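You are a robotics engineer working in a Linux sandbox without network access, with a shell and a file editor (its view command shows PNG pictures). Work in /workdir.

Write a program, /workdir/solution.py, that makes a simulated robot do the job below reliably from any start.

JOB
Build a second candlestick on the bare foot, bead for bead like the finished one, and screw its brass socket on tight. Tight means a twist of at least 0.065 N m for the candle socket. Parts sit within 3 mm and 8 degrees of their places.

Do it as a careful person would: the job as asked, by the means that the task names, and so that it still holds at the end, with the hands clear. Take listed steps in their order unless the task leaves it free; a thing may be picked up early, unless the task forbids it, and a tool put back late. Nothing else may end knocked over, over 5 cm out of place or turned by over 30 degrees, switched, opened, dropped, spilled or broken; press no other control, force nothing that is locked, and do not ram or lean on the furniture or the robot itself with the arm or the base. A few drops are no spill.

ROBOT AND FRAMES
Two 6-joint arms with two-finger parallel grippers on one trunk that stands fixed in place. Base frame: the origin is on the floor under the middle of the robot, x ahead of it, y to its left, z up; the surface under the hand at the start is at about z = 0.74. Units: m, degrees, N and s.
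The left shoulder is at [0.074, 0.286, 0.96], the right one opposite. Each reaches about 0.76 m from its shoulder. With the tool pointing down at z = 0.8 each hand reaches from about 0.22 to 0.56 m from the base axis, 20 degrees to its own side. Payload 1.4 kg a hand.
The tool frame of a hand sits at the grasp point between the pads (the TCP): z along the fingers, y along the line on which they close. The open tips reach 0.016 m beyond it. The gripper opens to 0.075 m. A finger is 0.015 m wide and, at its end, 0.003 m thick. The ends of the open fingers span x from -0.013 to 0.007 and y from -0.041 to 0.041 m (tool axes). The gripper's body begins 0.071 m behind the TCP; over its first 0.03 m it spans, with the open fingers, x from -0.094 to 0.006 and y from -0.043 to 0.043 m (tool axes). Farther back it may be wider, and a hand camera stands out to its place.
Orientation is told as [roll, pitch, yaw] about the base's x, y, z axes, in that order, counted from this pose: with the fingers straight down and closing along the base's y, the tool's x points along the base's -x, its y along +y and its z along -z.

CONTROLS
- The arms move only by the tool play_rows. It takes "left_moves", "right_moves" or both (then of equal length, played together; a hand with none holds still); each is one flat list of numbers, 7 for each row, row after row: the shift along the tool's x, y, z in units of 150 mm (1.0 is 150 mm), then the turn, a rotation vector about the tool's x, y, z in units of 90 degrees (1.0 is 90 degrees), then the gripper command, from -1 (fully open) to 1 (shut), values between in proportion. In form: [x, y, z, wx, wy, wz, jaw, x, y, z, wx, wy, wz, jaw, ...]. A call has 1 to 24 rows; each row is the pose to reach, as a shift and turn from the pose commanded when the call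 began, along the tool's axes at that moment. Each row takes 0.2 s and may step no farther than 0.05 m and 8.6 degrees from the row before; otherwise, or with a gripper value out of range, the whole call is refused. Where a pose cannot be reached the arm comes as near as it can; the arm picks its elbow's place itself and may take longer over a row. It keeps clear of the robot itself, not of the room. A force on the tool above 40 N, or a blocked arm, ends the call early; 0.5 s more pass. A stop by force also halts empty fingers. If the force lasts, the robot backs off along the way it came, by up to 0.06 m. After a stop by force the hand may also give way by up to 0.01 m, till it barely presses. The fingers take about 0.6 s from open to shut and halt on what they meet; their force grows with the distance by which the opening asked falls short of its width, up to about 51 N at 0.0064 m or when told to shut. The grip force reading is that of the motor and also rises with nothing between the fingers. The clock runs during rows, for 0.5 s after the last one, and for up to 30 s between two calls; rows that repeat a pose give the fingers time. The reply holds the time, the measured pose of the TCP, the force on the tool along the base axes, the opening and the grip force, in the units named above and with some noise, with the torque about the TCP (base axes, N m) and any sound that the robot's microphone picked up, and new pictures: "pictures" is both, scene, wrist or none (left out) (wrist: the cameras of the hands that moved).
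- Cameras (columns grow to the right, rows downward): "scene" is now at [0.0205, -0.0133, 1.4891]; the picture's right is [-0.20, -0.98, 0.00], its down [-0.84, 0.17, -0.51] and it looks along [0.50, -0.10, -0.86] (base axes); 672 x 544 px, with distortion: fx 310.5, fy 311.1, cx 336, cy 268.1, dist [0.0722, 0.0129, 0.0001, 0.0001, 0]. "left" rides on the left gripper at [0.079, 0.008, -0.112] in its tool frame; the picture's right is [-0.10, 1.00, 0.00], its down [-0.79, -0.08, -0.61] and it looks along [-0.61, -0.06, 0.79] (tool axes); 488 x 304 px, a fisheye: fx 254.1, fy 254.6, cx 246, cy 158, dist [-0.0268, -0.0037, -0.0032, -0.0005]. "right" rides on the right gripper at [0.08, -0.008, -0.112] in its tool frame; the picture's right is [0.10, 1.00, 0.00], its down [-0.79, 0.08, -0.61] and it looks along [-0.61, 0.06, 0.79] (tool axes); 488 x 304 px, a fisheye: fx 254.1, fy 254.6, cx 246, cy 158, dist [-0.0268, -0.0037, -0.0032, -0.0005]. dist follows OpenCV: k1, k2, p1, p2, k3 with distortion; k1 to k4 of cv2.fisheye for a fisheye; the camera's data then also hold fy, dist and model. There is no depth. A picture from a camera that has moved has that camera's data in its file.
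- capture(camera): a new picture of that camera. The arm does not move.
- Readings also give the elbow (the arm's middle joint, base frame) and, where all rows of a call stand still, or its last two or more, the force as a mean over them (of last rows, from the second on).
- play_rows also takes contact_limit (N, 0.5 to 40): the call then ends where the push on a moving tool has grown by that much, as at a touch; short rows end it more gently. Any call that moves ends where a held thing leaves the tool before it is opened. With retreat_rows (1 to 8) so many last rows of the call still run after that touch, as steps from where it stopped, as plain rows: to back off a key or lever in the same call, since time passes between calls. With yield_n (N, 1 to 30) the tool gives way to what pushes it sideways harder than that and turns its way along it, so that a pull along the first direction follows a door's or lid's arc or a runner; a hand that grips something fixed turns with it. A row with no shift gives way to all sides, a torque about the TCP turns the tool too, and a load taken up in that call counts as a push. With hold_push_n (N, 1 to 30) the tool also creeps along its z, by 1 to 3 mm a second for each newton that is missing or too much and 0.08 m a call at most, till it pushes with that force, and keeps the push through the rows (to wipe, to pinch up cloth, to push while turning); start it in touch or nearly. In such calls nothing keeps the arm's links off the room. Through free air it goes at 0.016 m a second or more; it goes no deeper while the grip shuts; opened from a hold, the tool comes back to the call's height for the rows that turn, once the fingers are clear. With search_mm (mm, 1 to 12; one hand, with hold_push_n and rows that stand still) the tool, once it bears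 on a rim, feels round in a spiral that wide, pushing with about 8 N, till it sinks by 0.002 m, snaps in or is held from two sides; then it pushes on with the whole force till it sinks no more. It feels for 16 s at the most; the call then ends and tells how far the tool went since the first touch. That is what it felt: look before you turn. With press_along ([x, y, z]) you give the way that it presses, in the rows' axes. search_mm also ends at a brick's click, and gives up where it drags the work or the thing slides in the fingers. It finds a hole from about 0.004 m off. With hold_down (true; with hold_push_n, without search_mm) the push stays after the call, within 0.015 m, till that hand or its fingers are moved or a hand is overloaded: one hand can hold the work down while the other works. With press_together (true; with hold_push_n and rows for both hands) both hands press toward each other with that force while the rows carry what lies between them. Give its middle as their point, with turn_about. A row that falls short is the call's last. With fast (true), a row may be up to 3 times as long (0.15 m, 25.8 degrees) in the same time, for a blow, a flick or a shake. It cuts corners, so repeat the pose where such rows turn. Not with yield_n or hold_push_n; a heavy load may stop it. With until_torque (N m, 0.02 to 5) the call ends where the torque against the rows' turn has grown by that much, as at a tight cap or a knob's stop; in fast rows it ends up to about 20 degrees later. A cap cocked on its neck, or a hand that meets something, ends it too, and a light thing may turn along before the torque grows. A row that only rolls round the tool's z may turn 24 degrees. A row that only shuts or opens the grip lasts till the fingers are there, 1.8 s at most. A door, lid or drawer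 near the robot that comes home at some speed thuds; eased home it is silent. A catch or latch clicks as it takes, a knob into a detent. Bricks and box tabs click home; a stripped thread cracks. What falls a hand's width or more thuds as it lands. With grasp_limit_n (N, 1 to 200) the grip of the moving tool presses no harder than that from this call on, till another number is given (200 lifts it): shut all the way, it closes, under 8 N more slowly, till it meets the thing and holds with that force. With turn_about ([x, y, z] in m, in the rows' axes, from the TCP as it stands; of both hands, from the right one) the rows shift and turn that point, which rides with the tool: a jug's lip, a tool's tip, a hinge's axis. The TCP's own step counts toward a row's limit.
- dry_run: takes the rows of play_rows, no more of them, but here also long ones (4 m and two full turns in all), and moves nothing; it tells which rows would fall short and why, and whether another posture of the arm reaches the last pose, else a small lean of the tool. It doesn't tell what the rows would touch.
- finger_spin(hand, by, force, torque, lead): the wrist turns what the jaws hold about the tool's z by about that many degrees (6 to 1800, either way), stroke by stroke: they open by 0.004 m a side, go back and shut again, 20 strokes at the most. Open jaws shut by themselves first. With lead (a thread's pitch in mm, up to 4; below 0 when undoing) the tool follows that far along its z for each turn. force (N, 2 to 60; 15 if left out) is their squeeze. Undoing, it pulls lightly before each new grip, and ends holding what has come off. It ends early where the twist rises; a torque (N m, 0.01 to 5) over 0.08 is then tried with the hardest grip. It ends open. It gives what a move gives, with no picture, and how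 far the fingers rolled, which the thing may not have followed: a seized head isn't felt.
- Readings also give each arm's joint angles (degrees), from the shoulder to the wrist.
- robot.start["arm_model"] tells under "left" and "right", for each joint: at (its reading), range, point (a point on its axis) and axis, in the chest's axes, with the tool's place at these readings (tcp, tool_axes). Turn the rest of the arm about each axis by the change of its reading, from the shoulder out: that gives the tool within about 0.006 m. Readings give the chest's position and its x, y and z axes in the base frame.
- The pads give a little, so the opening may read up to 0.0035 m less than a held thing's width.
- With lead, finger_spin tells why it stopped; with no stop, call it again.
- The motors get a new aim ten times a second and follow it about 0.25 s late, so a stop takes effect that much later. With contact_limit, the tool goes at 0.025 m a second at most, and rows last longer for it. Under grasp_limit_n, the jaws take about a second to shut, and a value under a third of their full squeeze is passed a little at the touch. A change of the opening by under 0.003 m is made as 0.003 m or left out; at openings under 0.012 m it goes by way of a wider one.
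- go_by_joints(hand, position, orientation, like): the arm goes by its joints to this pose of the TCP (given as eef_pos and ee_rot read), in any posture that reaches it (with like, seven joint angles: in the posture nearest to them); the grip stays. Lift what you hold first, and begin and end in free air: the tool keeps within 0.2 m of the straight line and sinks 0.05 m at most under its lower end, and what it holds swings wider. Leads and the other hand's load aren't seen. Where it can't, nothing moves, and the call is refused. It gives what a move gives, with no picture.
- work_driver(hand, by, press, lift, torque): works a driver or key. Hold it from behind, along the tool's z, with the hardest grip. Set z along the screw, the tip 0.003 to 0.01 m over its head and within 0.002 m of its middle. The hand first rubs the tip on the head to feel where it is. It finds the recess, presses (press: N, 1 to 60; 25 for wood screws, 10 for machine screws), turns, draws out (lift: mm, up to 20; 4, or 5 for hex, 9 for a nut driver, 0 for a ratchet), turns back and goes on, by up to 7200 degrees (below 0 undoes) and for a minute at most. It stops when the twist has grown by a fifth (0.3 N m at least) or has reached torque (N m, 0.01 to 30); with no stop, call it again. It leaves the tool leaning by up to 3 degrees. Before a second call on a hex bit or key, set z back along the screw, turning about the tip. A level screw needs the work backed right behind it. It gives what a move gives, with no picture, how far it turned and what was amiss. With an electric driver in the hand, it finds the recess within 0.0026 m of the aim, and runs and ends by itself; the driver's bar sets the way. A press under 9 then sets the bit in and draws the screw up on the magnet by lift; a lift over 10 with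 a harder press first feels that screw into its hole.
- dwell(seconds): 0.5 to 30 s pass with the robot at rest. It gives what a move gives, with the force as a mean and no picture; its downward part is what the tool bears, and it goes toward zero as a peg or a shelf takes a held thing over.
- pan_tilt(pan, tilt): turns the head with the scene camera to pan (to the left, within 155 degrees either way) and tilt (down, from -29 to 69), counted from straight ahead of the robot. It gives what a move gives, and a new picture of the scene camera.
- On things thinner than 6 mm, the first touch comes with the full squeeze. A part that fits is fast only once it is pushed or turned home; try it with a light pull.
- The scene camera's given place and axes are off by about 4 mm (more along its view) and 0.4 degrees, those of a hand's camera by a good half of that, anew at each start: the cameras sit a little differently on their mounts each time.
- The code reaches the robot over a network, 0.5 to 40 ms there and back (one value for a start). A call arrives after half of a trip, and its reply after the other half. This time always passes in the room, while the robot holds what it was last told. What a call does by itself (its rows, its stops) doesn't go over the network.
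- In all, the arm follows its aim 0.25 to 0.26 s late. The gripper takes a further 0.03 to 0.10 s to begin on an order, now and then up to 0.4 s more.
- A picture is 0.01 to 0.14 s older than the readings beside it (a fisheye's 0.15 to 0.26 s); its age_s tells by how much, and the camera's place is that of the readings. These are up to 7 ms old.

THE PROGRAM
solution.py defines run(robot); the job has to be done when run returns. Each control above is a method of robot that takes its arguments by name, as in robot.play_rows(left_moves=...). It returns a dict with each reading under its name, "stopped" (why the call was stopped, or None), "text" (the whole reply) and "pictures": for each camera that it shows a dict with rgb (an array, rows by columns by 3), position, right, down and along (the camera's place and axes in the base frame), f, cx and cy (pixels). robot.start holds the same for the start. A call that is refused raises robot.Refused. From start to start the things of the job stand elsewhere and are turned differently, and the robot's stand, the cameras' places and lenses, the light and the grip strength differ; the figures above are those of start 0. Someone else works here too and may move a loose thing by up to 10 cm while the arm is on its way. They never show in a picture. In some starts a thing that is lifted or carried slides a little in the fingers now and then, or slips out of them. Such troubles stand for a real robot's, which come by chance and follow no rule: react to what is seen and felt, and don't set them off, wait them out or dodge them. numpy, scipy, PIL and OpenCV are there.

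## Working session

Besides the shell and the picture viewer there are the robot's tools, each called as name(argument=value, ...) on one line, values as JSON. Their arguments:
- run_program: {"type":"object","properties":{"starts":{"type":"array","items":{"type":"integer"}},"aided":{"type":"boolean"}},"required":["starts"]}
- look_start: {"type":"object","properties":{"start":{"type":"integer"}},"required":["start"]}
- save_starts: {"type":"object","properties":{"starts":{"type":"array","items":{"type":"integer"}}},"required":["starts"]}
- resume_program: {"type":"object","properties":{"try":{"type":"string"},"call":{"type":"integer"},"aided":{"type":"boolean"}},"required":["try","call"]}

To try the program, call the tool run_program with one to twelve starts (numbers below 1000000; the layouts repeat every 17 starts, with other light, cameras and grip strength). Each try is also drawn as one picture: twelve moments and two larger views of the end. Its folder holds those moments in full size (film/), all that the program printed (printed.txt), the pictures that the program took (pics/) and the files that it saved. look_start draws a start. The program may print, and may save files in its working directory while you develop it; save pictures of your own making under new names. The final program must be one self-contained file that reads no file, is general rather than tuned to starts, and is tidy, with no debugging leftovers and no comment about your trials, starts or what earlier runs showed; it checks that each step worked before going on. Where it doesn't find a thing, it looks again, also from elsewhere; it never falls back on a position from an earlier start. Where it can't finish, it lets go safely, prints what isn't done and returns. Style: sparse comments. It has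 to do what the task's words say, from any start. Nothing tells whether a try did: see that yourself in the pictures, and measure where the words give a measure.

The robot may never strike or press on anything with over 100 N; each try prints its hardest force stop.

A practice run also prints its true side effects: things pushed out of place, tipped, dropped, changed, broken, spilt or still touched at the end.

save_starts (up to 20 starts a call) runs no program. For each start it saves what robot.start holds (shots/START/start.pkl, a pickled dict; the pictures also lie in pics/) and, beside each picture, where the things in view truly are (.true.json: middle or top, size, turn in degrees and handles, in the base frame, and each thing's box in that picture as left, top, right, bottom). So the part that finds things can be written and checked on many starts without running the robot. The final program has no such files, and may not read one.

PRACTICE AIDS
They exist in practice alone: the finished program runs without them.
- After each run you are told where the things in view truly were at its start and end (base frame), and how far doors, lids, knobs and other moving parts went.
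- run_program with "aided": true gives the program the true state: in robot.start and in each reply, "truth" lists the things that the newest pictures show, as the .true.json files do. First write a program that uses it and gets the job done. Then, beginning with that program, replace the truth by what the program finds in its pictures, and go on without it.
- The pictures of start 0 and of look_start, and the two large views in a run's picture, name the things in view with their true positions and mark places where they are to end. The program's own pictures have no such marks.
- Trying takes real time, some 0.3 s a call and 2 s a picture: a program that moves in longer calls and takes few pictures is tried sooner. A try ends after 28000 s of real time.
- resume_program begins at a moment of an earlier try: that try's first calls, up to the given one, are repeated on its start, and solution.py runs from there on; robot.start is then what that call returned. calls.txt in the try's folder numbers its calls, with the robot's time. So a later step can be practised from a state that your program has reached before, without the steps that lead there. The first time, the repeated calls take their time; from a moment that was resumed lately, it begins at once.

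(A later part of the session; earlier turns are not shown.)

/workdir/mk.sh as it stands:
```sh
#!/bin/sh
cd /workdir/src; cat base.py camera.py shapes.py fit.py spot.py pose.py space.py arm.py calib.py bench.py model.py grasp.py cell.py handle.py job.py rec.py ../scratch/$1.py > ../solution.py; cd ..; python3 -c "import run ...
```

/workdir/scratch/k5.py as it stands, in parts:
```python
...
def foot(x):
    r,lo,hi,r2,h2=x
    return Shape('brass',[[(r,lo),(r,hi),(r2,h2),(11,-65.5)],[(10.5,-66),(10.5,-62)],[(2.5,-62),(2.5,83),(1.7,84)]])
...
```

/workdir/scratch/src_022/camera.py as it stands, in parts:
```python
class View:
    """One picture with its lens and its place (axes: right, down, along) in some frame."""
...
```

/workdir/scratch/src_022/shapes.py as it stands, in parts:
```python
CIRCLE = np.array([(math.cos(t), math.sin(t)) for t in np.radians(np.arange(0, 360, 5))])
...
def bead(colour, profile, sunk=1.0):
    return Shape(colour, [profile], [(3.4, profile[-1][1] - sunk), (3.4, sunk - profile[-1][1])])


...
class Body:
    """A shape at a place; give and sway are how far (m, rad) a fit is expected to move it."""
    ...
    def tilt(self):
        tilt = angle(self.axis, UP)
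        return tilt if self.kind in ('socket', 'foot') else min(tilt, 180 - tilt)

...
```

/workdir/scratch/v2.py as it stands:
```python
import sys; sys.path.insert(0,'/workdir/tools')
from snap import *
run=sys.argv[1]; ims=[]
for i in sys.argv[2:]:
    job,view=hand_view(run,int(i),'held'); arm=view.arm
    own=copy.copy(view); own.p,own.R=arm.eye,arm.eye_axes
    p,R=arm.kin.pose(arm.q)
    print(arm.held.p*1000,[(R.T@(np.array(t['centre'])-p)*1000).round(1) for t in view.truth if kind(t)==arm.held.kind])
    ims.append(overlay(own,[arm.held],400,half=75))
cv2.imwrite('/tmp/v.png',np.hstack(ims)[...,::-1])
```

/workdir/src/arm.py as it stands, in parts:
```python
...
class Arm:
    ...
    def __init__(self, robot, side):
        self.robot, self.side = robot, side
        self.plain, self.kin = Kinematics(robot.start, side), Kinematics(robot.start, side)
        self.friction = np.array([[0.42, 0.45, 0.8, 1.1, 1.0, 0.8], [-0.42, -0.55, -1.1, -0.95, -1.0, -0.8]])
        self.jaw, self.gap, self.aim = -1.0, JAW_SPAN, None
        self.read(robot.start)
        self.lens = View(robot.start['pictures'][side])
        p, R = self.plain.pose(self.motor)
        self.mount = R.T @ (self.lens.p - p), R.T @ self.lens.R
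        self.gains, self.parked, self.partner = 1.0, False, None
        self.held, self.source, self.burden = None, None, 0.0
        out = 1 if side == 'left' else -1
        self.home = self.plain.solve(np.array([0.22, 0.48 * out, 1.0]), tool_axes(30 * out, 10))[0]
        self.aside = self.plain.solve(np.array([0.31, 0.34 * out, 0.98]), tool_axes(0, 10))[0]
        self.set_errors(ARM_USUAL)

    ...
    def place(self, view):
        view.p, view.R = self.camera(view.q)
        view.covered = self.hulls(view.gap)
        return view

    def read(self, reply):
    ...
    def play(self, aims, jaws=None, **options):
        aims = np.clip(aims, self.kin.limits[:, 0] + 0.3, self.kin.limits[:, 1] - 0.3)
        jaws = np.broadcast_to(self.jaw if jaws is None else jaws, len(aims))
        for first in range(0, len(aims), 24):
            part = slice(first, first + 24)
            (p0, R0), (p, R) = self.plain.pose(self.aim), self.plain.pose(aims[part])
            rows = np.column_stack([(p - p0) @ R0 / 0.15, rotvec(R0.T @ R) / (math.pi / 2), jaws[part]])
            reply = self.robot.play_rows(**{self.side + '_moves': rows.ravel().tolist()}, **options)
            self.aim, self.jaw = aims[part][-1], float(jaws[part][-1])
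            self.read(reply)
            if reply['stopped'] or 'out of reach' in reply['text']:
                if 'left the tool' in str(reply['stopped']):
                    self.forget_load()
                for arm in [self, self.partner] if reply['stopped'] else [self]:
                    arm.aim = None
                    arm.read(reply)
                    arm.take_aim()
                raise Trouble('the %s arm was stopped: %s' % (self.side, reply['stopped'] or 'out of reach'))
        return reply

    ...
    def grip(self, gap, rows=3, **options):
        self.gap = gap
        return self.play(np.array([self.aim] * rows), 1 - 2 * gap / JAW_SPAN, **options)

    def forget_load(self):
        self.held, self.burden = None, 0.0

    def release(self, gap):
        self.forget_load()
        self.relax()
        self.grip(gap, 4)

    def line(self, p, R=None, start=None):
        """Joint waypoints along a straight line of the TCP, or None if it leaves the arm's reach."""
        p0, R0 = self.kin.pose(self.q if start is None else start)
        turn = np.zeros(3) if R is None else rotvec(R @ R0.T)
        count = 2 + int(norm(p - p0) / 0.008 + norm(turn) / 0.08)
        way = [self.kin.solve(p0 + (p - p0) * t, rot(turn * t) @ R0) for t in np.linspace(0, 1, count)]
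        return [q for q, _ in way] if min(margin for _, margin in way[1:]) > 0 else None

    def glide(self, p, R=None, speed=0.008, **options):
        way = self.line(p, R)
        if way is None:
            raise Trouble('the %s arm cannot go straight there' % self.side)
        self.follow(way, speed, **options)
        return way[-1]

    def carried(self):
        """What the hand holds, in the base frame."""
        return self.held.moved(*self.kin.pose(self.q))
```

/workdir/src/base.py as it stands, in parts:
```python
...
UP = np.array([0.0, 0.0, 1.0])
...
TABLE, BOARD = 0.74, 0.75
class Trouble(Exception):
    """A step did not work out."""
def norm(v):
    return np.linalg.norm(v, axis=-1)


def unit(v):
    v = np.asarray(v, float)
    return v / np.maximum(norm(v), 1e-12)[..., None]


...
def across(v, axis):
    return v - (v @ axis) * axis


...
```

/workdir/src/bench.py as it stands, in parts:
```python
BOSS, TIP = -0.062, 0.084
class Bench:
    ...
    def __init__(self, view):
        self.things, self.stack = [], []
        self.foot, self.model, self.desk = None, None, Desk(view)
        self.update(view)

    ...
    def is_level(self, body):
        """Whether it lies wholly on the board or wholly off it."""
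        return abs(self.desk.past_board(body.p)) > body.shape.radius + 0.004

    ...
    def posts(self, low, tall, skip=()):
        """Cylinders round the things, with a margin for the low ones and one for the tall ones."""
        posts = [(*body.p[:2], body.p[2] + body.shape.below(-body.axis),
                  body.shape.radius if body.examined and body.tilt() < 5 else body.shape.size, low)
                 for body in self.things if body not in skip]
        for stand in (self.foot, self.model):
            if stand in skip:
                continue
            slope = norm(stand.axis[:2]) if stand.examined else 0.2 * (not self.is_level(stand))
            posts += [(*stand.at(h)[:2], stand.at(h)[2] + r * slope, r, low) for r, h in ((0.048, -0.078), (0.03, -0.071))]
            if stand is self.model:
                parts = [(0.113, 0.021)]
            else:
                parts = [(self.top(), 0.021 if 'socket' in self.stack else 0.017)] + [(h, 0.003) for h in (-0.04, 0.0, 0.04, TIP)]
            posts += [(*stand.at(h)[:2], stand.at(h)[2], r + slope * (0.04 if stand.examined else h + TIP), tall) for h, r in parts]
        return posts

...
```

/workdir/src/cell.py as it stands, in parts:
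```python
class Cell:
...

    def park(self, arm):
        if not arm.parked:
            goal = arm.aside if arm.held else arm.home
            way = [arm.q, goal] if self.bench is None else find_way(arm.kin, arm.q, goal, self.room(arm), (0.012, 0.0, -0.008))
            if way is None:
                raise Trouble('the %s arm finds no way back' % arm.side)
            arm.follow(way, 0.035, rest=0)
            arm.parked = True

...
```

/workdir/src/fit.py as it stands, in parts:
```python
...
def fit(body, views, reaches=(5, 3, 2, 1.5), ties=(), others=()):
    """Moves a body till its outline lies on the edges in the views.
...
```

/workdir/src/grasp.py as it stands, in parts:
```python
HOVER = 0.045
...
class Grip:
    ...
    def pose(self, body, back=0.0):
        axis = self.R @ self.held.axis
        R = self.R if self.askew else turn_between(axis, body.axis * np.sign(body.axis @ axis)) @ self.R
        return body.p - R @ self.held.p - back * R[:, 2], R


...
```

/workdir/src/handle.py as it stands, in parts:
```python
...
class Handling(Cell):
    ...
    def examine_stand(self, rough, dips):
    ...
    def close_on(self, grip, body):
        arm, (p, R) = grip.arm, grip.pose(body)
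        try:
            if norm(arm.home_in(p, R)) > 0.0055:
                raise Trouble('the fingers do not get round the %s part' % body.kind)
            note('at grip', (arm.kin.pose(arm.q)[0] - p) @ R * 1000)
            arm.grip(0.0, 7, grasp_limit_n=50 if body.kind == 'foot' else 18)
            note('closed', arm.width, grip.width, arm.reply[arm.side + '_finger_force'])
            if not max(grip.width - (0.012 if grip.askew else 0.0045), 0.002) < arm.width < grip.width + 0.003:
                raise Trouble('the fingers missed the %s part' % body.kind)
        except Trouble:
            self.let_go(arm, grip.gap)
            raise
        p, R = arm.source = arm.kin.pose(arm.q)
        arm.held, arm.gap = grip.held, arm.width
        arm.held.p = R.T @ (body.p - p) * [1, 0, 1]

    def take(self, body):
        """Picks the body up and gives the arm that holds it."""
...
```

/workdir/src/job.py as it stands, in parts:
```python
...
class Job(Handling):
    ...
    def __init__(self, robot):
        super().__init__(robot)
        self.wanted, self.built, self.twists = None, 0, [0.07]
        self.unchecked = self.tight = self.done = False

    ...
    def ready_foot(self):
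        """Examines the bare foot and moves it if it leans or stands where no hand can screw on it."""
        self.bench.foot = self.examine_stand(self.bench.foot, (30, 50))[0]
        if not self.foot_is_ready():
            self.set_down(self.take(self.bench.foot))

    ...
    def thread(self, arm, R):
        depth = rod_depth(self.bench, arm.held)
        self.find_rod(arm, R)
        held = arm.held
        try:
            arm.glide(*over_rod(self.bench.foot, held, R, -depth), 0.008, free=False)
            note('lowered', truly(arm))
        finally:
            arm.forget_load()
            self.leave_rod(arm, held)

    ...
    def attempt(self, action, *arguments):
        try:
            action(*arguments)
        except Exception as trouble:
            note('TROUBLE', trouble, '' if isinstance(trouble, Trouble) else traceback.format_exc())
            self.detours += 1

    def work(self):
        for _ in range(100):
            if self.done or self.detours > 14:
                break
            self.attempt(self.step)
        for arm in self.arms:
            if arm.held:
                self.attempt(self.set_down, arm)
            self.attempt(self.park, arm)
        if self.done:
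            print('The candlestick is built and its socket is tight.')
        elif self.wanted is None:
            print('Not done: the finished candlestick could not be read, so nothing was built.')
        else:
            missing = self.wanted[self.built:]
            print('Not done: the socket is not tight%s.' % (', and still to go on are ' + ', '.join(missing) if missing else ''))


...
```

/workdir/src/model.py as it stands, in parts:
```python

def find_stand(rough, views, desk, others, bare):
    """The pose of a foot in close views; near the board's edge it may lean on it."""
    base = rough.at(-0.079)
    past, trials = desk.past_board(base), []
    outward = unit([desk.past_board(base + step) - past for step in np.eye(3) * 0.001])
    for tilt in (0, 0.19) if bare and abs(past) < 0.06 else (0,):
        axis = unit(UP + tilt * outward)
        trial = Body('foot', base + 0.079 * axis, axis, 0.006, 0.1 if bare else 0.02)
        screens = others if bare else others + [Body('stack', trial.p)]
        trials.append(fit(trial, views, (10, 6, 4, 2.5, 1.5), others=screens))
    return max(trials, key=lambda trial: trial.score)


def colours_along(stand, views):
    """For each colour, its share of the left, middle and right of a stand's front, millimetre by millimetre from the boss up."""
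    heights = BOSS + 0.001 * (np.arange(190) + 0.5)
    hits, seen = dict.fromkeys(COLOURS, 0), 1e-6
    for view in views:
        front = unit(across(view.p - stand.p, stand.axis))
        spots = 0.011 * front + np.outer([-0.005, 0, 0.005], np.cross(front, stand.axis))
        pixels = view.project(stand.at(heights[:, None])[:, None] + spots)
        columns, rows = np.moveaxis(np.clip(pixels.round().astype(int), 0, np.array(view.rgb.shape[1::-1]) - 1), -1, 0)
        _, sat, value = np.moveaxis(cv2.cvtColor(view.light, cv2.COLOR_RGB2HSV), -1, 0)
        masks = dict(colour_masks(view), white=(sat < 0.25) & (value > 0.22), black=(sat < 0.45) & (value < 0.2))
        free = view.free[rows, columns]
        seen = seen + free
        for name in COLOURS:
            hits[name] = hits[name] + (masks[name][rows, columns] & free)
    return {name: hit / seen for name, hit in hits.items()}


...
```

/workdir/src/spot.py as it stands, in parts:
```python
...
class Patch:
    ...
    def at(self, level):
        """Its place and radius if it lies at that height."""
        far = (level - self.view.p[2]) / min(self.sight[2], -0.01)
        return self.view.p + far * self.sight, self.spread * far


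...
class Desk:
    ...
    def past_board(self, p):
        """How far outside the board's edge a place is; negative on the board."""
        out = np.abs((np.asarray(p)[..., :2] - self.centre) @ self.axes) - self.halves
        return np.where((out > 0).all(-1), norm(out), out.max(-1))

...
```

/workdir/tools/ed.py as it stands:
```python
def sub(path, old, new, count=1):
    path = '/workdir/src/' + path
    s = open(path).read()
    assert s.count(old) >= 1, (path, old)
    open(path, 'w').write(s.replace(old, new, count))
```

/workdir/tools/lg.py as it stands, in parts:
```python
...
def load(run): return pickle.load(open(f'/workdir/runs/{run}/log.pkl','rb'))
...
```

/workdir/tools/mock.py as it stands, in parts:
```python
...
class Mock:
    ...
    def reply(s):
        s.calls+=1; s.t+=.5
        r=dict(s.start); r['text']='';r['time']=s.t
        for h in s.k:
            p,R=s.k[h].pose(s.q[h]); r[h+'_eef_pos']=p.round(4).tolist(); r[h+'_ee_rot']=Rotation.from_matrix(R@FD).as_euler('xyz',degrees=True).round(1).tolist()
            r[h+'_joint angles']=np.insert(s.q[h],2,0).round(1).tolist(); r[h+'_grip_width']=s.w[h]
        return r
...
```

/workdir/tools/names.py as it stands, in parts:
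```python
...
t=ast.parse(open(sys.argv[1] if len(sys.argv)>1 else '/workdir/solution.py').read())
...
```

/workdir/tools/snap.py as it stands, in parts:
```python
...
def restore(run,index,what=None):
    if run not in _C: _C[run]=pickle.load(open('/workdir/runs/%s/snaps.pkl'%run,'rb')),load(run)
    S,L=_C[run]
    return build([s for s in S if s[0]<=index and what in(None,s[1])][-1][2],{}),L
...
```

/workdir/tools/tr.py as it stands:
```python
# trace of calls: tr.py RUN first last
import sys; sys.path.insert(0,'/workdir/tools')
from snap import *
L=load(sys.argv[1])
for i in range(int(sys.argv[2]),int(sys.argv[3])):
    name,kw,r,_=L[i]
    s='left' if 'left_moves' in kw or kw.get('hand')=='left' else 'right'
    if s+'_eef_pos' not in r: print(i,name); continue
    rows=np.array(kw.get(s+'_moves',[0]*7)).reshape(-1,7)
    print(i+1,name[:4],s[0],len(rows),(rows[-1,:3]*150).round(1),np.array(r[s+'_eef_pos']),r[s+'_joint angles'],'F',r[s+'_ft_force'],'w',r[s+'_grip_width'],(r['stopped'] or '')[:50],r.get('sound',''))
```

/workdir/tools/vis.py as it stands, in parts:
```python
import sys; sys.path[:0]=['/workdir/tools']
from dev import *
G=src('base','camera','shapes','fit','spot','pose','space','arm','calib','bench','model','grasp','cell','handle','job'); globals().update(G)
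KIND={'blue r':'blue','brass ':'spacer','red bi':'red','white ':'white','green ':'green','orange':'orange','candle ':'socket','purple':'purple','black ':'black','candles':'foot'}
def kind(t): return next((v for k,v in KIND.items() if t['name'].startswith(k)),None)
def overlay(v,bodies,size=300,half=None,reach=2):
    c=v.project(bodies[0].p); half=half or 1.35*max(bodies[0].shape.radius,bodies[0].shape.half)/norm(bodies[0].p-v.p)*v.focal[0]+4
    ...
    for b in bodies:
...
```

```bash
cd /workdir && cut -c1-200 runs/029_start306/notes.txt | grep -v homing | head -60; cat src/spot.py
```

```text
[51 120s] calibration 0.4458 [42, 47]
[59 143s] stand [0.476 0.091 0.834] 0.8468 0.8375 
[59 143s] model ['blue', 'spacer', 'red', 'white', 'green', 'spacer', 'orange'] 0.6181
[65 161s] stand [ 0.491 -0.076  0.834] 0.1443 0.8581 vs [-1.8 -2.  -0.3] t0
[65 161s] grip foot right 20 False 0.039 0.3669 7.0713
[68 167s] hover [ 0.418  0.302 -0.142] 0.8929
[69 170s] at grip [0.93  0.177 0.901]
[70 172s] closed 0.0051 0.005 50.9
[72 176s] held [ 8.7  0.1 29. ] 20.029 -0.0002 [0.92, 0.91] 0.0051 vs [-0.8 -1.6  0.2] t1
[75 182s] TROUBLE the right arm was stopped: stopped in row 13 (right hand): the held thing left the tool; the commanded pose is now the measured one 
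[82 200s] stand [0.411 0.001 0.838] 3.6985 0.1715 vs [ 32.  -16.   -7.1] t24
[82 200s] TROUBLE a foot is not where it was seen 
[90 218s] stand [0.407 0.002 0.837] 3.7344 0.2304 vs [ 27.5 -14.8  -7.7] t24
[90 218s] TROUBLE a foot is not where it was seen 
[99 241s] stand [0.408 0.001 0.834] 5.567 0.2327 vs [ 29.  -15.6 -10.8] t24
[99 241s] TROUBLE a foot is not where it was seen 
[107 262s] stand [0.419 0.01  0.834] 8.2234 0.1685 vs [ 40.4  -7.1 -10.7] t24
[107 262s] TROUBLE a foot is not where it was seen 
[113 280s] stand [0.404 0.001 0.841] 5.5225 0.2228 vs [ 25.  -15.6  -4.3] t24
[113 280s] TROUBLE a foot is not where it was seen 
[120 298s] stand [0.413 0.002 0.838] 2.9836 0.1668 vs [ 34.4 -15.3  -6.6] t24
[120 298s] TROUBLE a foot is not where it was seen 
[127 315s] stand [ 0.408 -0.012  0.833] 13.3155 0.1827 vs [ 29.3 -29.3 -11.7] t24
[127 315s] TROUBLE a foot is not where it was seen 
[134 334s] stand [ 0.412 -0.002  0.841] 5.4491 0.2241 vs [ 33.2 -19.5  -4.4] t24
[134 334s] TROUBLE a foot is not where it was seen 
[140 351s] stand [0.409 0.005 0.838] 3.0457 0.1635 vs [ 16.1 -36.5  -8.4] t27
[140 351s] TROUBLE a foot is not where it was seen 
[148 370s] stand [0.409 0.039 0.845] 17.4978 0.1928 vs [25.2  7.1 -0.3] t22
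[148 370s] TROUBLE a foot is not where it was seen 
[155 386s] stand [0.386 0.03  0.847] 20.5711 0.6905 vs [ 1.9 -1.6  1.7] t22
[155 386s] grip foot right 30 False 0.039 0.7222 7.337
[161 404s] hover [2.5 2.2 0.1] 0.8357
[164 409s] at grip [ 0.2 -0.4  1.4]
[165 411s] closed 0.0051 0.005 51.2
[168 416s] TROUBLE the right arm was stopped: stopped in row 11 (right hand): the held thing left the tool; the commanded pose is now the measured one 
[176 436s] stand [0.398 0.031 0.84 ] 7.1498 0.738 vs [-1.8 -1.7  0.6] t7
[176 436s] grip foot left 30 False 0.029 0.8931 7.2618
[179 442s] hover [ 0.767 -0.101  0.   ] 0.8561
[180 445s] at grip [-0.643 -0.314 -0.827]
[181 447s] closed 0.0051 0.005 50.9
[183 451s] held [15.2  0.1 28.5] 30.5577 -0.0021 [0.72, 0.73] 0.0051 vs [-0.1 -1.8 -0.7] t8
[184 456s] set down 2.374 [0.259 0.161 0.856] 0.0
[185 457s] held [15.2  0.1 28.5] 30.5577 -0.0021 [0.87, 0.87] 0.0051 vs [-0.3 -1.8 -0.1] t1
[186 460s] down [-2.9  3.9  0.3] vs [-0.4 -1.5 -0.7] t1
[197 488s] stand [0.256 0.165 0.831] 3.4914 0.0908 vs [11.2 31.9  7.3] t0
[197 488s] TROUBLE a foot is not where it was seen 


def white_balance(views):
    """Gains that make the work top a neutral grey."""
    grid = np.stack(np.meshgrid(np.arange(0.25, 0.8, 0.01), np.arange(-0.35, 0.4, 0.01), [TABLE]), -1).reshape(-1, 3)
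    colours = []
    for view in views:
        pixels = view.project(grid)
        seen = view.shows(pixels, 30)
        for hull in view.covered:
            seen &= depth_inside(hull, pixels) < -10
        colours.append(view.rgb[pixels[seen, 1].astype(int), pixels[seen, 0].astype(int)] / 255 + 1e-3)
    colours = np.vstack(colours)
    blueness = np.log(colours[:, 2] / colours[:, 0])
    return 0.4 / np.median(colours[blueness < np.percentile(blueness, 20) + 0.1], 0)


def colour_masks(view):
    if not hasattr(view, 'masks'):
        light = cv2.GaussianBlur(view.light, (0, 0), 0.6)
        hue, sat, value = np.moveaxis(cv2.cvtColor(light, cv2.COLOR_RGB2HSV), -1, 0)
        free = np.ones(hue.shape, np.uint8)
        for hull in view.covered:
            cv2.fillConvexPoly(free, np.round(hull).astype(np.int32), 0)
        view.free = (cv2.erode(free, np.ones((5, 5))) > 0) & view.shows(np.indices(hue.shape[::-1]).T, 1)
        red = np.where(view.free, light[..., 0], np.median(light[view.free, 0]))
        ground = cv2.medianBlur(np.uint8(np.clip(red * 200, 1, 255)), 121 if view.fisheye else 41) / 200
        view.masks = {name: (np.abs((hue - centre + 180) % 360 - 180) < spread) & (sat > least) & (value > 0.07)
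                      for name, (centre, spread, least, _) in COLOURS.items() if centre is not None}
        view.masks['white'] = (light[..., 0] > 1.27 * ground) & (sat < 0.22)
        view.masks['black'] = (value < 0.56 * ground) & (sat < 0.45) & view.free
        view.masks['board'] = (np.abs(hue - 215) < 16) & (sat > 0.15) & (sat < 0.42) & (value > 0.25)
        view.masks['table'] = (sat < 0.2) & (value > 0.26)
    return view.masks


class Patch:
    """A solid patch of colour: the rays to its hull, the ray to its middle and its radius as an angle."""

    def __init__(self, view, hull, whole):
        self.view, self.rays, self.whole = view, view.rays(hull), whole
        sight = unit(self.rays.mean(0))
        flat = np.array(frame_of(sight))
        outline = np.float32(1000 * self.rays @ flat.T / (self.rays @ sight)[:, None])
        moments, (_, sides, _) = cv2.moments(outline), cv2.minAreaRect(outline)
        self.sight = unit(sight + np.array([moments['m10'], moments['m01']]) / moments['m00'] / 1000 @ flat)
        self.spread = math.sqrt(moments['m00'] / math.pi) / 1000 + 0.5 / view.focal[0]
        self.squat = min(sides) > 0.3 * max(sides)

    def at(self, level):
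        """Its place and radius if it lies at that height."""
        far = (level - self.view.p[2]) / min(self.sight[2], -0.01)
        return self.view.p + far * self.sight, self.spread * far


def patches(view, mask):
    size = 5 if view.fisheye else 3
    kernel = cv2.getStructuringElement(cv2.MORPH_ELLIPSE, (size, size))
    filled = np.zeros(mask.shape, np.uint8)
    closed = cv2.morphologyEx(mask.astype(np.uint8), cv2.MORPH_CLOSE, kernel)
    cv2.drawContours(filled, cv2.findContours(closed, cv2.RETR_EXTERNAL, cv2.CHAIN_APPROX_SIMPLE)[0], -1, 1, -1)
    inner = cv2.erode(view.free.astype(np.uint8), np.ones((5, 5)))
    found = []
    for contour in cv2.findContours(cv2.morphologyEx(filled, cv2.MORPH_OPEN, kernel), cv2.RETR_EXTERNAL, cv2.CHAIN_APPROX_NONE)[0]:
        hull = cv2.convexHull(contour)
        if len(hull) >= 4 and cv2.contourArea(hull) >= 4:
            solid = cv2.contourArea(contour) / cv2.contourArea(hull)
            whole = inner[contour[:, 0, 1], contour[:, 0, 0]].all() and solid > 0.88
            found += [Patch(view, hull[:, 0], whole)] if solid > 0.6 else []
    return [patch for patch in found if patch.squat and patch.sight[2] < -0.1]


def paint(view, bodies, grow):
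    """The pixels that the bodies cover, grown by so many metres."""
    mask = np.zeros(view.rgb.shape[:2], np.uint8)
    for body in bodies:
        far = max((body.p - view.p) @ view.R[:, 2], 0)
        for piece in body.pieces() if far > 0.02 else []:
            hull = np.round(hull_of(view.project(piece))).astype(np.int32)
            cv2.fillConvexPoly(mask, hull, 1)
            cv2.polylines(mask, [hull], True, 1, 1 + int(2 * grow * view.focal[0] / norm(body.p - view.p)))
    return mask > 0


def loose_things(view, known, grow, desk):
    """Beads and sockets that show outside the known bodies, as (kind, place, direction, whether all in view)."""
    masks, taken, found = colour_masks(view), paint(view, known, grow), []
    for colour in COLOURS:
        for patch in patches(view, masks[colour] & ~taken):
            kind = colour if colour != 'brass' else 'socket' if patch.at(BOARD)[1] > 0.0157 else 'spacer'
            shape = SHAPES[kind]
            p, radius = patch.at(desk.level(patch.at(BOARD + shape.half)[0]) + shape.half)
            if 0.42 < radius / shape.radius < 1.4 and desk.holds(p):
                found.append((kind, p, patch.sight @ view.R, patch.whole and radius > 0.75 * shape.radius))
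                taken |= paint(view, [Body(kind, p)], 0.002)
    return found


class Desk:
    """The board and the work top round it, from a picture of the scene camera."""

    def __init__(self, view):
        masks, kernel = colour_masks(view), np.ones((3, 3))

        def patch(mask, level, within):
            count, labels = cv2.connectedComponents(cv2.morphologyEx(mask.astype(np.uint8), cv2.MORPH_OPEN, kernel), connectivity=4)
            pixels = np.argwhere(labels > 0)[:, ::-1]
            points = view.on_level(pixels, level)[:, :2]
            near = within(points)
            if near.sum() < 500:
                raise Trouble('the board is not in sight')
            names = labels[pixels[near, 1], pixels[near, 0]]
            return np.float32(points[near][names == np.bincount(names).argmax()])

        board = patch(masks['board'], BOARD, lambda p: (np.abs(p - [0.48, 0]) < [0.33, 0.55]).all(1))
        centre, sides, turn = cv2.minAreaRect(board)
        self.centre, self.halves = np.array(centre), np.array(sides) / 2 + 0.005
        self.axes = turns(2, math.radians(turn))[:2, :2]
        self.top = hull_of(patch(masks['table'], TABLE, lambda p: (np.abs(self.past_board(p) - 0.15) < 0.145) & (p[:, 0] > 0.18)))

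    def past_board(self, p):
        """How far outside the board's edge a place is; negative on the board."""
        out = np.abs((np.asarray(p)[..., :2] - self.centre) @ self.axes) - self.halves
        return np.where((out > 0).all(-1), norm(out), out.max(-1))

    def level(self, p):
        return np.where(self.past_board(p) < 0, BOARD, TABLE)

    def holds(self, p):
        return self.past_board(p) < 0.2 and depth_inside(self.top, p[None, :2])[0] > -0.005


def stands(view, desk):
    """Places of the round brass feet, the one with the most colours above it first."""
    masks = colour_masks(view)
    rows, columns = np.indices(view.free.shape)
    brass, found = masks['brass'].astype(np.float32), []
    grid = np.stack(np.meshgrid(np.arange(0.16, 0.8, 0.003), np.arange(-0.55, 0.55, 0.003), [TABLE + 0.012], indexing='ij'), -1)[:, :, 0]
    at = np.float32(view.project(grid))
    ring = np.hypot(*(np.indices((41, 41)) - 20)) * 0.003
    inner, outer = (ring < 0.045) & (ring > 0.02), (ring > 0.051) & (ring < 0.06)
    score = cv2.filter2D(cv2.remap(brass, at[..., 0], at[..., 1], cv2.INTER_LINEAR), -1, inner / inner.sum() - outer / outer.sum())
    score[desk.past_board(grid) > 0.2] = 0
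    while len(found) < 2 and score.max() > 0.4:
        p = grid[np.unravel_index(score.argmax(), score.shape)]
        score[norm(grid - p) < 0.085] = 0
        found.append(p)
    gay = np.any([masks[name] for name in ('red', 'green', 'blue', 'white', 'purple')], 0).astype(np.float32)

    def colours(p):
        at = np.float32(view.project(p + np.outer(np.linspace(0.02, 0.14, 30), UP)))
        return -cv2.remap(gay, at[:, 0], at[:, 1], cv2.INTER_LINEAR).mean()

    return sorted(found, key=colours)
```

```bash
cd /workdir && python3 tools/tr.py 029_start306 184 198 | cut -c1-210; python3 - <<'E'
import sys; sys.path.insert(0,'/workdir/tools')
from snap import *
L=load('029_start306')
for i in list(range(70,84))+list(range(183,199)):
    if i>=len(L): break
    T=[t for t in L[i][2].get('truth') or [] if t['name'].startswith('candles')]
    print(i+1,L[i][0],[(t['name'][:16],t['centre'],t['tilt']) for t in T])
E
```

```text
185 play l 1 [0. 0. 0.] [0.262 0.163 0.914] [29.4, -20.6, 0.0, 138.1, 36.5, 75.9, -28.7] F [3.0, -2.6, -4.8] w 0.0051  
186 play l 15 [41.7 -5.5 57.2] [0.261 0.165 0.856] [29.2, -14.3, 0.0, 148.0, 20.9, 75.8, -28.9] F [-2.3, 1.8, 5.1] w 0.0051  
187 play l 7 [13.5 -5.8 -7.9] [0.261 0.165 0.856] [29.1, -14.3, 0.0, 148.0, 21.1, 75.8, -28.8] F [-0.3, 0.1, 0.7] w 0.0051  
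188 play l 4 [0. 0. 0.] [0.261 0.165 0.856] [29.1, -14.3, 0.0, 148.0, 21.1, 75.8, -28.8] F [0.2, -0.6, -1.1] w 0.0351  
189 play l 10 [ -4.5   3.5 -51.6] [0.25  0.186 0.897] [25.0, -23.9, 0.0, 143.9, 35.5, 74.0, -32.3] F [-1.4, -1.2, -3.1] w 0.0351  
190 play l 22 [ 194.7  114.1 -228.2] [0.22  0.482 1.002] [-47.5, -6.9, 0.0, 105.1, 71.2, 87.0, -17.1] F [-1.5, -3.8, -2.9] w 0.0351  
190 capture
192 play l 24 [ 113.2 -192.2   41. ] [0.229 0.274 0.944] [-4.2, -30.5, 0.0, 135.1, 64.3, 63.7, -64.5] F [2.3, 2.2, 1.8] w 0.0351  
193 play l 4 [-4.4 -8.7  7. ] [0.225 0.263 0.94 ] [-1.3, -31.9, 0.0, 136.9, 63.5, 62.5, -67.4] F [1.8, 1.3, 2.1] w 0.0351  
194 play l 1 [0. 0. 0.] [0.225 0.263 0.94 ] [-1.3, -31.9, 0.0, 136.9, 63.5, 62.5, -67.4] F [2.6, 2.1, 1.8] w 0.0351  
195 play l 24 [-17.4   6.6   5.2] [0.245 0.247 0.944] [13.2, -14.5, 0.0, 124.5, 64.3, 94.9, 32.6] F [3.3, 0.1, 1.7] w 0.0351  
196 play l 4 [13.8  0.   5.4] [0.233 0.243 0.935] [13.9, -14.7, 0.0, 126.8, 64.9, 94.7, 39.0] F [3.3, 0.2, 1.4] w 0.0351  
197 play l 1 [0. 0. 0.] [0.233 0.243 0.935] [13.9, -14.7, 0.0, 126.8, 64.9, 94.7, 39.1] F [3.2, -0.3, 0.8] w 0.0351  
198 play l 14 [-108.5  221.   -57.3] [0.221 0.482 1.002] [-47.7, -6.6, 0.0, 104.8, 71.5, 86.8, -17.0] F [-1.9, -3.3, -2.9] w 0.0351  
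71 play_rows [('candlestick foot', [0.488, -0.075, 0.886], 1)]
72 play_rows [('candlestick foot', [0.488, -0.075, 0.886], 1)]
73 play_rows [('candlestick foot', [0.379, 0.017, 0.845], 24)]
74 go_by_joints [('candlestick foot', [0.379, 0.017, 0.845], 24)]
75 go_by_joints [('candlestick foot', [0.379, 0.017, 0.845], 24)]
76 play_rows [('candlestick foot', [0.379, 0.017, 0.845], 24)]
77 capture [('candlestick foot', [0.379, 0.017, 0.845], 24)]
78 play_rows [('candlestick foot', [0.379, 0.017, 0.845], 24)]
79 play_rows [('candlestick foot', [0.379, 0.017, 0.845], 24)]
80 play_rows [('candlestick foot', [0.379, 0.017, 0.845], 24)]
81 play_rows [('candlestick foot', [0.379, 0.017, 0.845], 24)]
82 play_rows [('candlestick foot', [0.379, 0.017, 0.845], 24)]
83 play_rows [('candlestick foot', [0.379, 0.017, 0.845], 24)]
84 play_rows [('candlestick foot', [0.379, 0.017, 0.845], 24)]
184 play_rows [('candlestick foot', [0.257, 0.164, 0.883], 1)]
185 play_rows [('candlestick foot', [0.257, 0.164, 0.882], 1)]
186 play_rows [('candlestick foot', [0.257, 0.166, 0.825], 1)]
187 play_rows [('candlestick foot', [0.257, 0.166, 0.825], 1)]
188 play_rows [('candlestick foot', [0.255, 0.168, 0.824], 0)]
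189 play_rows [('candlestick foot', [0.255, 0.168, 0.824], 0)]
190 play_rows [('candlestick foot', [0.255, 0.168, 0.824], 0)]
191 capture [('candlestick foot', [0.255, 0.168, 0.824], 0)]
192 play_rows [('candlestick foot', [0.245, 0.133, 0.824], 0)]
193 play_rows [('candlestick foot', [0.245, 0.133, 0.824], 0)]
194 play_rows [('candlestick foot', [0.245, 0.133, 0.824], 0)]
195 play_rows [('candlestick foot', [0.245, 0.133, 0.824], 0)]
196 play_rows [('candlestick foot', [0.245, 0.133, 0.824], 0)]
197 play_rows [('candlestick foot', [0.245, 0.133, 0.824], 0)]
198 play_rows [('candlestick foot', [0.245, 0.133, 0.824], 0)]
```

```bash
cd /workdir && cat > /tmp/p1.py <<'E'
import sys; sys.path.insert(0,'/workdir/tools')
from ed import sub
s=open('/workdir/src/model.py').read()
a=s.index('def find_stand'); b=s.index('def colours_along')
s=s[:a]+'''def find_stand(rough, views, desk, others, bare):
    """The pose of a foot in close views; the bare one may lean on the board's edge or on a bead."""
    base = rough.at(-0.079)
    past = desk.past_board(base)
    outward = unit([desk.past_board(base + step) - past for step in np.eye(3) * 0.001])

    def trial(slope, sway):
        axis = unit(UP + slope)
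        stand = Body('foot', base + 0.079 * axis, axis, 0.006, sway)
        return fit(stand, views, (10, 6, 4, 2.5, 1.5), others=others if bare else others + [Body('stack', stand.p)])

    trials = [trial(tilt * outward, 0.1 if bare else 0.02) for tilt in ((0, 0.19) if bare and abs(past) < 0.06 else (0,))]
    if bare and max(stand.score for stand in trials) < 0.6:
        trials += [trial(np.append(tilt * way, 0), 0.2) for tilt, step in ((0.2, 12), (0.45, 6)) for way in CIRCLE[::step]]
    return max(trials, key=lambda stand: stand.score)


'''+s[b:]
open('/workdir/src/model.py','w').write(s)
E
python3 /tmp/p1.py && ./mk.sh e14 && cat > scratch/f1.py <<'E'
import sys,time; sys.path.insert(0,'/workdir/tools')
from snap import *
run=sys.argv[1]
for i in map(int,sys.argv[2:]):
    job,L=restore(run,i,'stand'); views=[]
    for k in range(i-1,0,-1):
        r=L[k][2]
        for a in job.arms:
            if a.side in (r.get('pictures') or {}):
                a.aim=None; a.read(r); w=View(r['pictures'][a.side],a.gains); w.arm,w.q,w.gap=a,a.q,a.width; views.append(a.place(w))
        if len(views)==2: break
    b=job.bench; t0=time.time()
    s=find_stand(b.foot,views,b.desk,b.things,True)
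    T=[t for t in L[i-1][2]['truth'] if t['name'].startswith('candlestick foot')][0]
    print(i,b.foot.p,round(s.score,2),round(s.tilt(),1),T['tilt'],(s.p-T['centre'])*1000,round(time.time()-t0,1))
E
python3 scratch/f1.py 029_start306 82 90 99 107 113 120 127 134 140 148 155 176 197
```

```text
82 [0.418 0.002 0.829] 0.58 24.0 24 [-1.063  0.651  0.64 ] 1.0
90 [0.418 0.002 0.829] 0.69 24.1 24 [-1.998  0.299 -0.294] 0.9
99 [0.418 0.002 0.829] 0.57 21.5 24 [ 0.769 -2.946 -0.455] 1.0
107 [0.418 0.002 0.829] 0.68 22.1 24 [-0.789 -3.795 -0.004] 1.0
113 [0.418 0.002 0.829] 0.44 28.0 24 [ -6.061 -21.807  -6.18 ] 1.0
120 [0.418 0.002 0.829] 0.53 22.3 24 [-1.154 -3.012 -0.191] 0.9
127 [0.418 0.002 0.829] 0.61 23.3 24 [-1.426 -0.514 -2.599] 0.9
134 [0.418 0.002 0.829] 0.62 23.3 24 [-2.605 -0.758  1.45 ] 0.9
140 [0.418 0.002 0.829] 0.47 23.6 27 [-16.858 -22.733   0.124] 0.9
148 [0.421 0.011 0.829] 0.74 21.8 22 [-1.973 -3.836  1.476] 0.9
155 [0.421 0.011 0.829] 0.73 22.1 22 [ 0.618 -3.071 -2.19 ] 0.9
176 [0.391 0.035 0.829] 0.88 7.5 7 [-0.367 -2.392 -1.609] 0.1
197 [0.26  0.16  0.824] 0.25 25.2 0 [44.966 33.471  6.565] 0.9
```

```bash
cd /workdir && cat > /tmp/p1.py <<'E'
import sys; sys.path.insert(0,'/workdir/tools')
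from ed import sub
sub('model.py','''        trials += [trial(np.append(tilt * way, 0), 0.2) for tilt, step in ((0.2, 12), (0.45, 6)) for way in CIRCLE[::step]]
''','''        for tilt, step in (0.2, 12), (0.45, 6):
            trials += [fit(trial(np.append(tilt * way, 0), 0.2), views, (10, 6, 4, 2.5, 1.5), others=others) for way in CIRCLE[::step]]
''')
E
python3 /tmp/p1.py && ./mk.sh e14 && python3 scratch/f1.py 029_start306 82 90 99 107 113 120 127 134 140 148 155 176 197; grep -h " stand " runs/02[6-9]*/notes.txt | grep -v "^\[5[0-9]" | sed -E 's/.*\] ([0-9.]+) ([0-9.]+) .*/\2/' | sort -n | awk '{printf "%.2f ",$1}'
```

```text
82 [0.418 0.002 0.829] 0.59 23.9 24 [-1.037  0.313  0.966] 1.8
90 [0.418 0.002 0.829] 0.68 24.2 24 [-2.242  0.429  0.328] 1.9
99 [0.418 0.002 0.829] 0.54 22.1 24 [-0.322 -1.371  0.759] 2.0
107 [0.418 0.002 0.829] 0.68 23.2 24 [-2.192  0.021  0.956] 2.0
113 [0.418 0.002 0.829] 0.42 24.3 24 [-3.479 -0.003  3.688] 2.0
120 [0.418 0.002 0.829] 0.58 23.3 24 [-2.227 -1.261  1.502] 1.9
127 [0.418 0.002 0.829] 0.6 23.3 24 [-1.482 -0.513 -2.435] 1.9
134 [0.418 0.002 0.829] 0.62 23.2 24 [-2.65  -0.862  1.615] 2.0
140 [0.418 0.002 0.829] 0.48 23.6 27 [-16.931 -22.613   0.344] 2.1
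148 [0.421 0.011 0.829] 0.74 22.2 22 [-1.694 -1.619  1.203] 2.1
155 [0.421 0.011 0.829] 0.72 22.1 22 [ 0.552 -3.023 -2.003] 2.1
176 [0.391 0.035 0.829] 0.88 7.5 7 [-0.367 -2.392 -1.609] 0.1
197 [0.26  0.16  0.824] 0.87 0.3 0 [-0.518 -3.359 -2.071] 2.1
0.05 0.09 0.16 0.17 0.17 0.17 0.18 0.19 0.20 0.22 0.22 0.23 0.23 0.65 0.67 0.69 0.70 0.70 0.72 0.74 0.74 0.74 0.75 0.76 0.76 0.76 0.77 0.78 0.78 0.79 0.79 0.79 0.79 0.79 0.79 0.79 0.80 0.80 0.80 0.80 0.80 0.80 0.80 0.81 0.81 0.81 0.81 0.81 0.81 0.82 0.82 0.82 0.82 0.82 0.82 0.82 0.82 0.82 0.83 0.83 0.83 0.84 0.84 0.84 0.85 0.85 0.85 0.86 0.86 0.86 0.86 0.86 0.86 0.87 0.87 0.88 0.88 0.88 0.88 0.89 0.89 0.89 0.90 0.91 0.92 0.92 0.92 
```

```bash
cd /workdir && cat > /tmp/p1.py <<'E'
import sys; sys.path.insert(0,'/workdir/tools')
from ed import sub
sub('arm.py',"self.held, self.source, self.burden = None, None, 0.0","self.held, self.source, self.lost, self.burden = None, None, None, 0.0")
sub('arm.py',"""                if 'left the tool' in str(reply['stopped']):
                    self.forget_load()""","""                if 'left the tool' in str(reply['stopped']):
                    self.lose_load()""")
sub('arm.py',"""    def release(self, gap):""","""    def lose_load(self):
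        self.lost = self.held and self.carried()
        self.forget_load()

    def rise(self, height, speed):
        \"\"\"Goes straight up, or up and back where the reach ends.\"\"\"
        p, R = self.kin.pose(self.q)
        tops = [p + height * UP - back * across(R[:, 2], UP) for back in (0, 0.03, 0.06)] + [p - HOVER * R[:, 2]]
        self.glide(next((top for top in tops if self.line(top)), tops[-1]), speed=speed)

    def release(self, gap):""")
sub('handle.py',"""        p, R = arm.source
        height = 0.06 if body.kind == 'foot' else 0.04
        lifts = [p + height * UP - back * across(R[:, 2], UP) for back in (0, 0.03, 0.06)] + [p - HOVER * R[:, 2]]
        arm.glide(next((top for top in lifts if arm.line(top)), lifts[-1]), speed=0.01)
""","""        arm.rise(0.06 if body.kind == 'foot' else 0.04, 0.01)
""")
sub('handle.py',"""            arm.forget_load()
            raise Trouble('the %s part has slipped out'""","""            arm.lose_load()
            raise Trouble('the %s part has slipped out'""")
sub('cell.py',"""    def park(self, arm):
        if not arm.parked:""","""    def park(self, arm):
        lost, arm.lost = arm.lost, None
        if lost and lost.kind == 'foot':
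            self.bench.foot = Body('foot', [*lost.p[:2], BOARD + TIP])
            arm.grip(0.05)
            arm.rise(0.045, 0.015)
        if not arm.parked:""")
sub('bench.py',"self.things, self.stack = [], []","self.things, self.stack, self.upset = [], [], False")
sub('bench.py',"""            slope = norm(stand.axis[:2]) if stand.examined else 0.2 * (not self.is_level(stand))
""","""            slope = norm(stand.axis[:2]) if stand.examined else 0.2 * (not self.is_level(stand))
            slope = 0.45 if self.upset and stand is self.foot else slope
""")
sub('job.py',"""        self.bench.foot = self.examine_stand(self.bench.foot, (30, 50))[0]
""","""        self.bench.upset = self.troubled and not self.bench.stack
        self.bench.foot, self.bench.upset = self.examine_stand(self.bench.foot, (30, 50))[0], False
""")
sub('job.py',"self.unchecked = self.tight = self.done = False","self.unchecked = self.tight = self.done = self.troubled = False")
sub('job.py',"""            action(*arguments)
""","""            action(*arguments)
            self.troubled = False
""")
sub('job.py',"""            self.detours += 1

    def work""","""            self.detours, self.troubled = self.detours + 1, True

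    def work""")
sub('job.py',"self.detours > 14","self.detours > 20")
E
python3 /tmp/p1.py && ./mk.sh e14 && grep -v homing runs/029_start304/notes.txt | cut -c1-200 | awk -F'[][ ]' '$2>=385 && $2<=445' ; python3 scratch/v2.py 029_start304 410 413 421
```

```text
[393 890s] TROUBLE the right arm was stopped: stopped in row 3 (right hand): the force on the tool passed its limit at 40 N (the readings are from after the stop); the commanded pose is now the measur
[399 904s] examined orange 1 [0.513 0.071 0.761] 0.0014 0.8122 vs [-3.4  4.4 -0. ] t0
[399 904s] grip orange right 20 False 0.05 0.8028 1.919
[405 922s] hover [4.1 3.  0.2] 0.7437
[407 926s] at grip [ 0.098  0.265 -0.593]
[408 930s] closed 0.0244 0.026 14.6
[410 933s] held [ 1.5 -0.1  8.1] 20.1716 -0.0007 [0.18, 0.22] 0.0244 vs [-6.4  0.3  1.9] t2
[413 940s] held [-1.8 -0.2  0. ] 23.7478 -0.0453 [0.12, 0.38] 0.0244 vs [-17.5   0.1   7.7] t0
[413 940s] rod [-0.833  0.085 -0.01 ] 0.6628 vs [-5.4  2.9  0.5] t0
[415 944s] held [-1.8 -0.2  0. ] 23.7478 -0.0453 [0.35, 0.19] 0.0244 vs [-16.6   1.    6.5] t3
[415 944s] rod [0.464 0.177 0.006] 0.8104 vs [-5.   3.1  0.5] t0
[415 944s] miss [ 3.8  2.  -6.1] true [-8.  0. -0.] t3/0
[419 948s] held [-1.8 -0.2  0. ] 23.7478 -0.0453 [0.36, 0.33] 0.0244 vs [-16.5   1.1   6.1] t4
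[419 948s] rod [-0.319  0.322 -0.009] 0.7434 vs [-5.3  3.4  0.5] t0
[419 948s] miss [ 0.3  0.2 -6.6] true [-11.  -2.  -1.] t4/0
[421 951s] held [-1.8 -0.2  0. ] 23.7478 -0.0453 [0.4, 0.43] 0.0244 vs [-16.1   0.8   6.2] t2
[421 951s] rod [ 0.271 -0.439 -0.026] 0.8729 vs [-5.   3.   0.4] t0
[421 951s] dipped [-3.5 -0.9 11.2] true [-15.  -3.  17.] t2/0
[422 954s] lowered true [-16.  -3.  31.] t5/0
[428 966s] rod [ 0.4  1.3 -0.1] 0.7435 vs [-4.6  4.3  0.4] t0
[428 966s] shown [0.75  0.818 0.417 1.    0.821 0.909 0.   ]
[430 971s] rod [ 0.4 -2.2  0. ] 0.7887 vs [-4.2  2.1  0.4] t0
[430 971s] shown [0.714 0.818 0.542 1.    0.786 1.    0.   ]
[432 976s] rod [-1.1  3.4  0.1] 0.7764 vs [-5.3  5.5  0.4] t0
[432 976s] shown [0.714 0.818 0.625 1.    0.893 0.727 0.   ]
[432 976s] TROUBLE the orange part is not on the rod 
[436 986s] searched [0.646 0.279 0.834] ['socket', 'purple', 'black']
[439 996s] searched [ 0.422 -0.274  0.824] ['socket', 'purple', 'black']
[442 1004s] searched [0.28 0.3 ] ['socket', 'purple', 'black']
[444 1009s] searched [0.5 0.3] ['socket', 'purple', 'black']
[ 1.47  -0.141  8.102] [array([-2.4, -4.5, 11.4])]
[-1.778 -0.187  0.026] [array([-15. ,  -4.8,  13. ])]
[-1.778 -0.187  0.026] [array([-13.7,  -4.7,  11.6])]
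```

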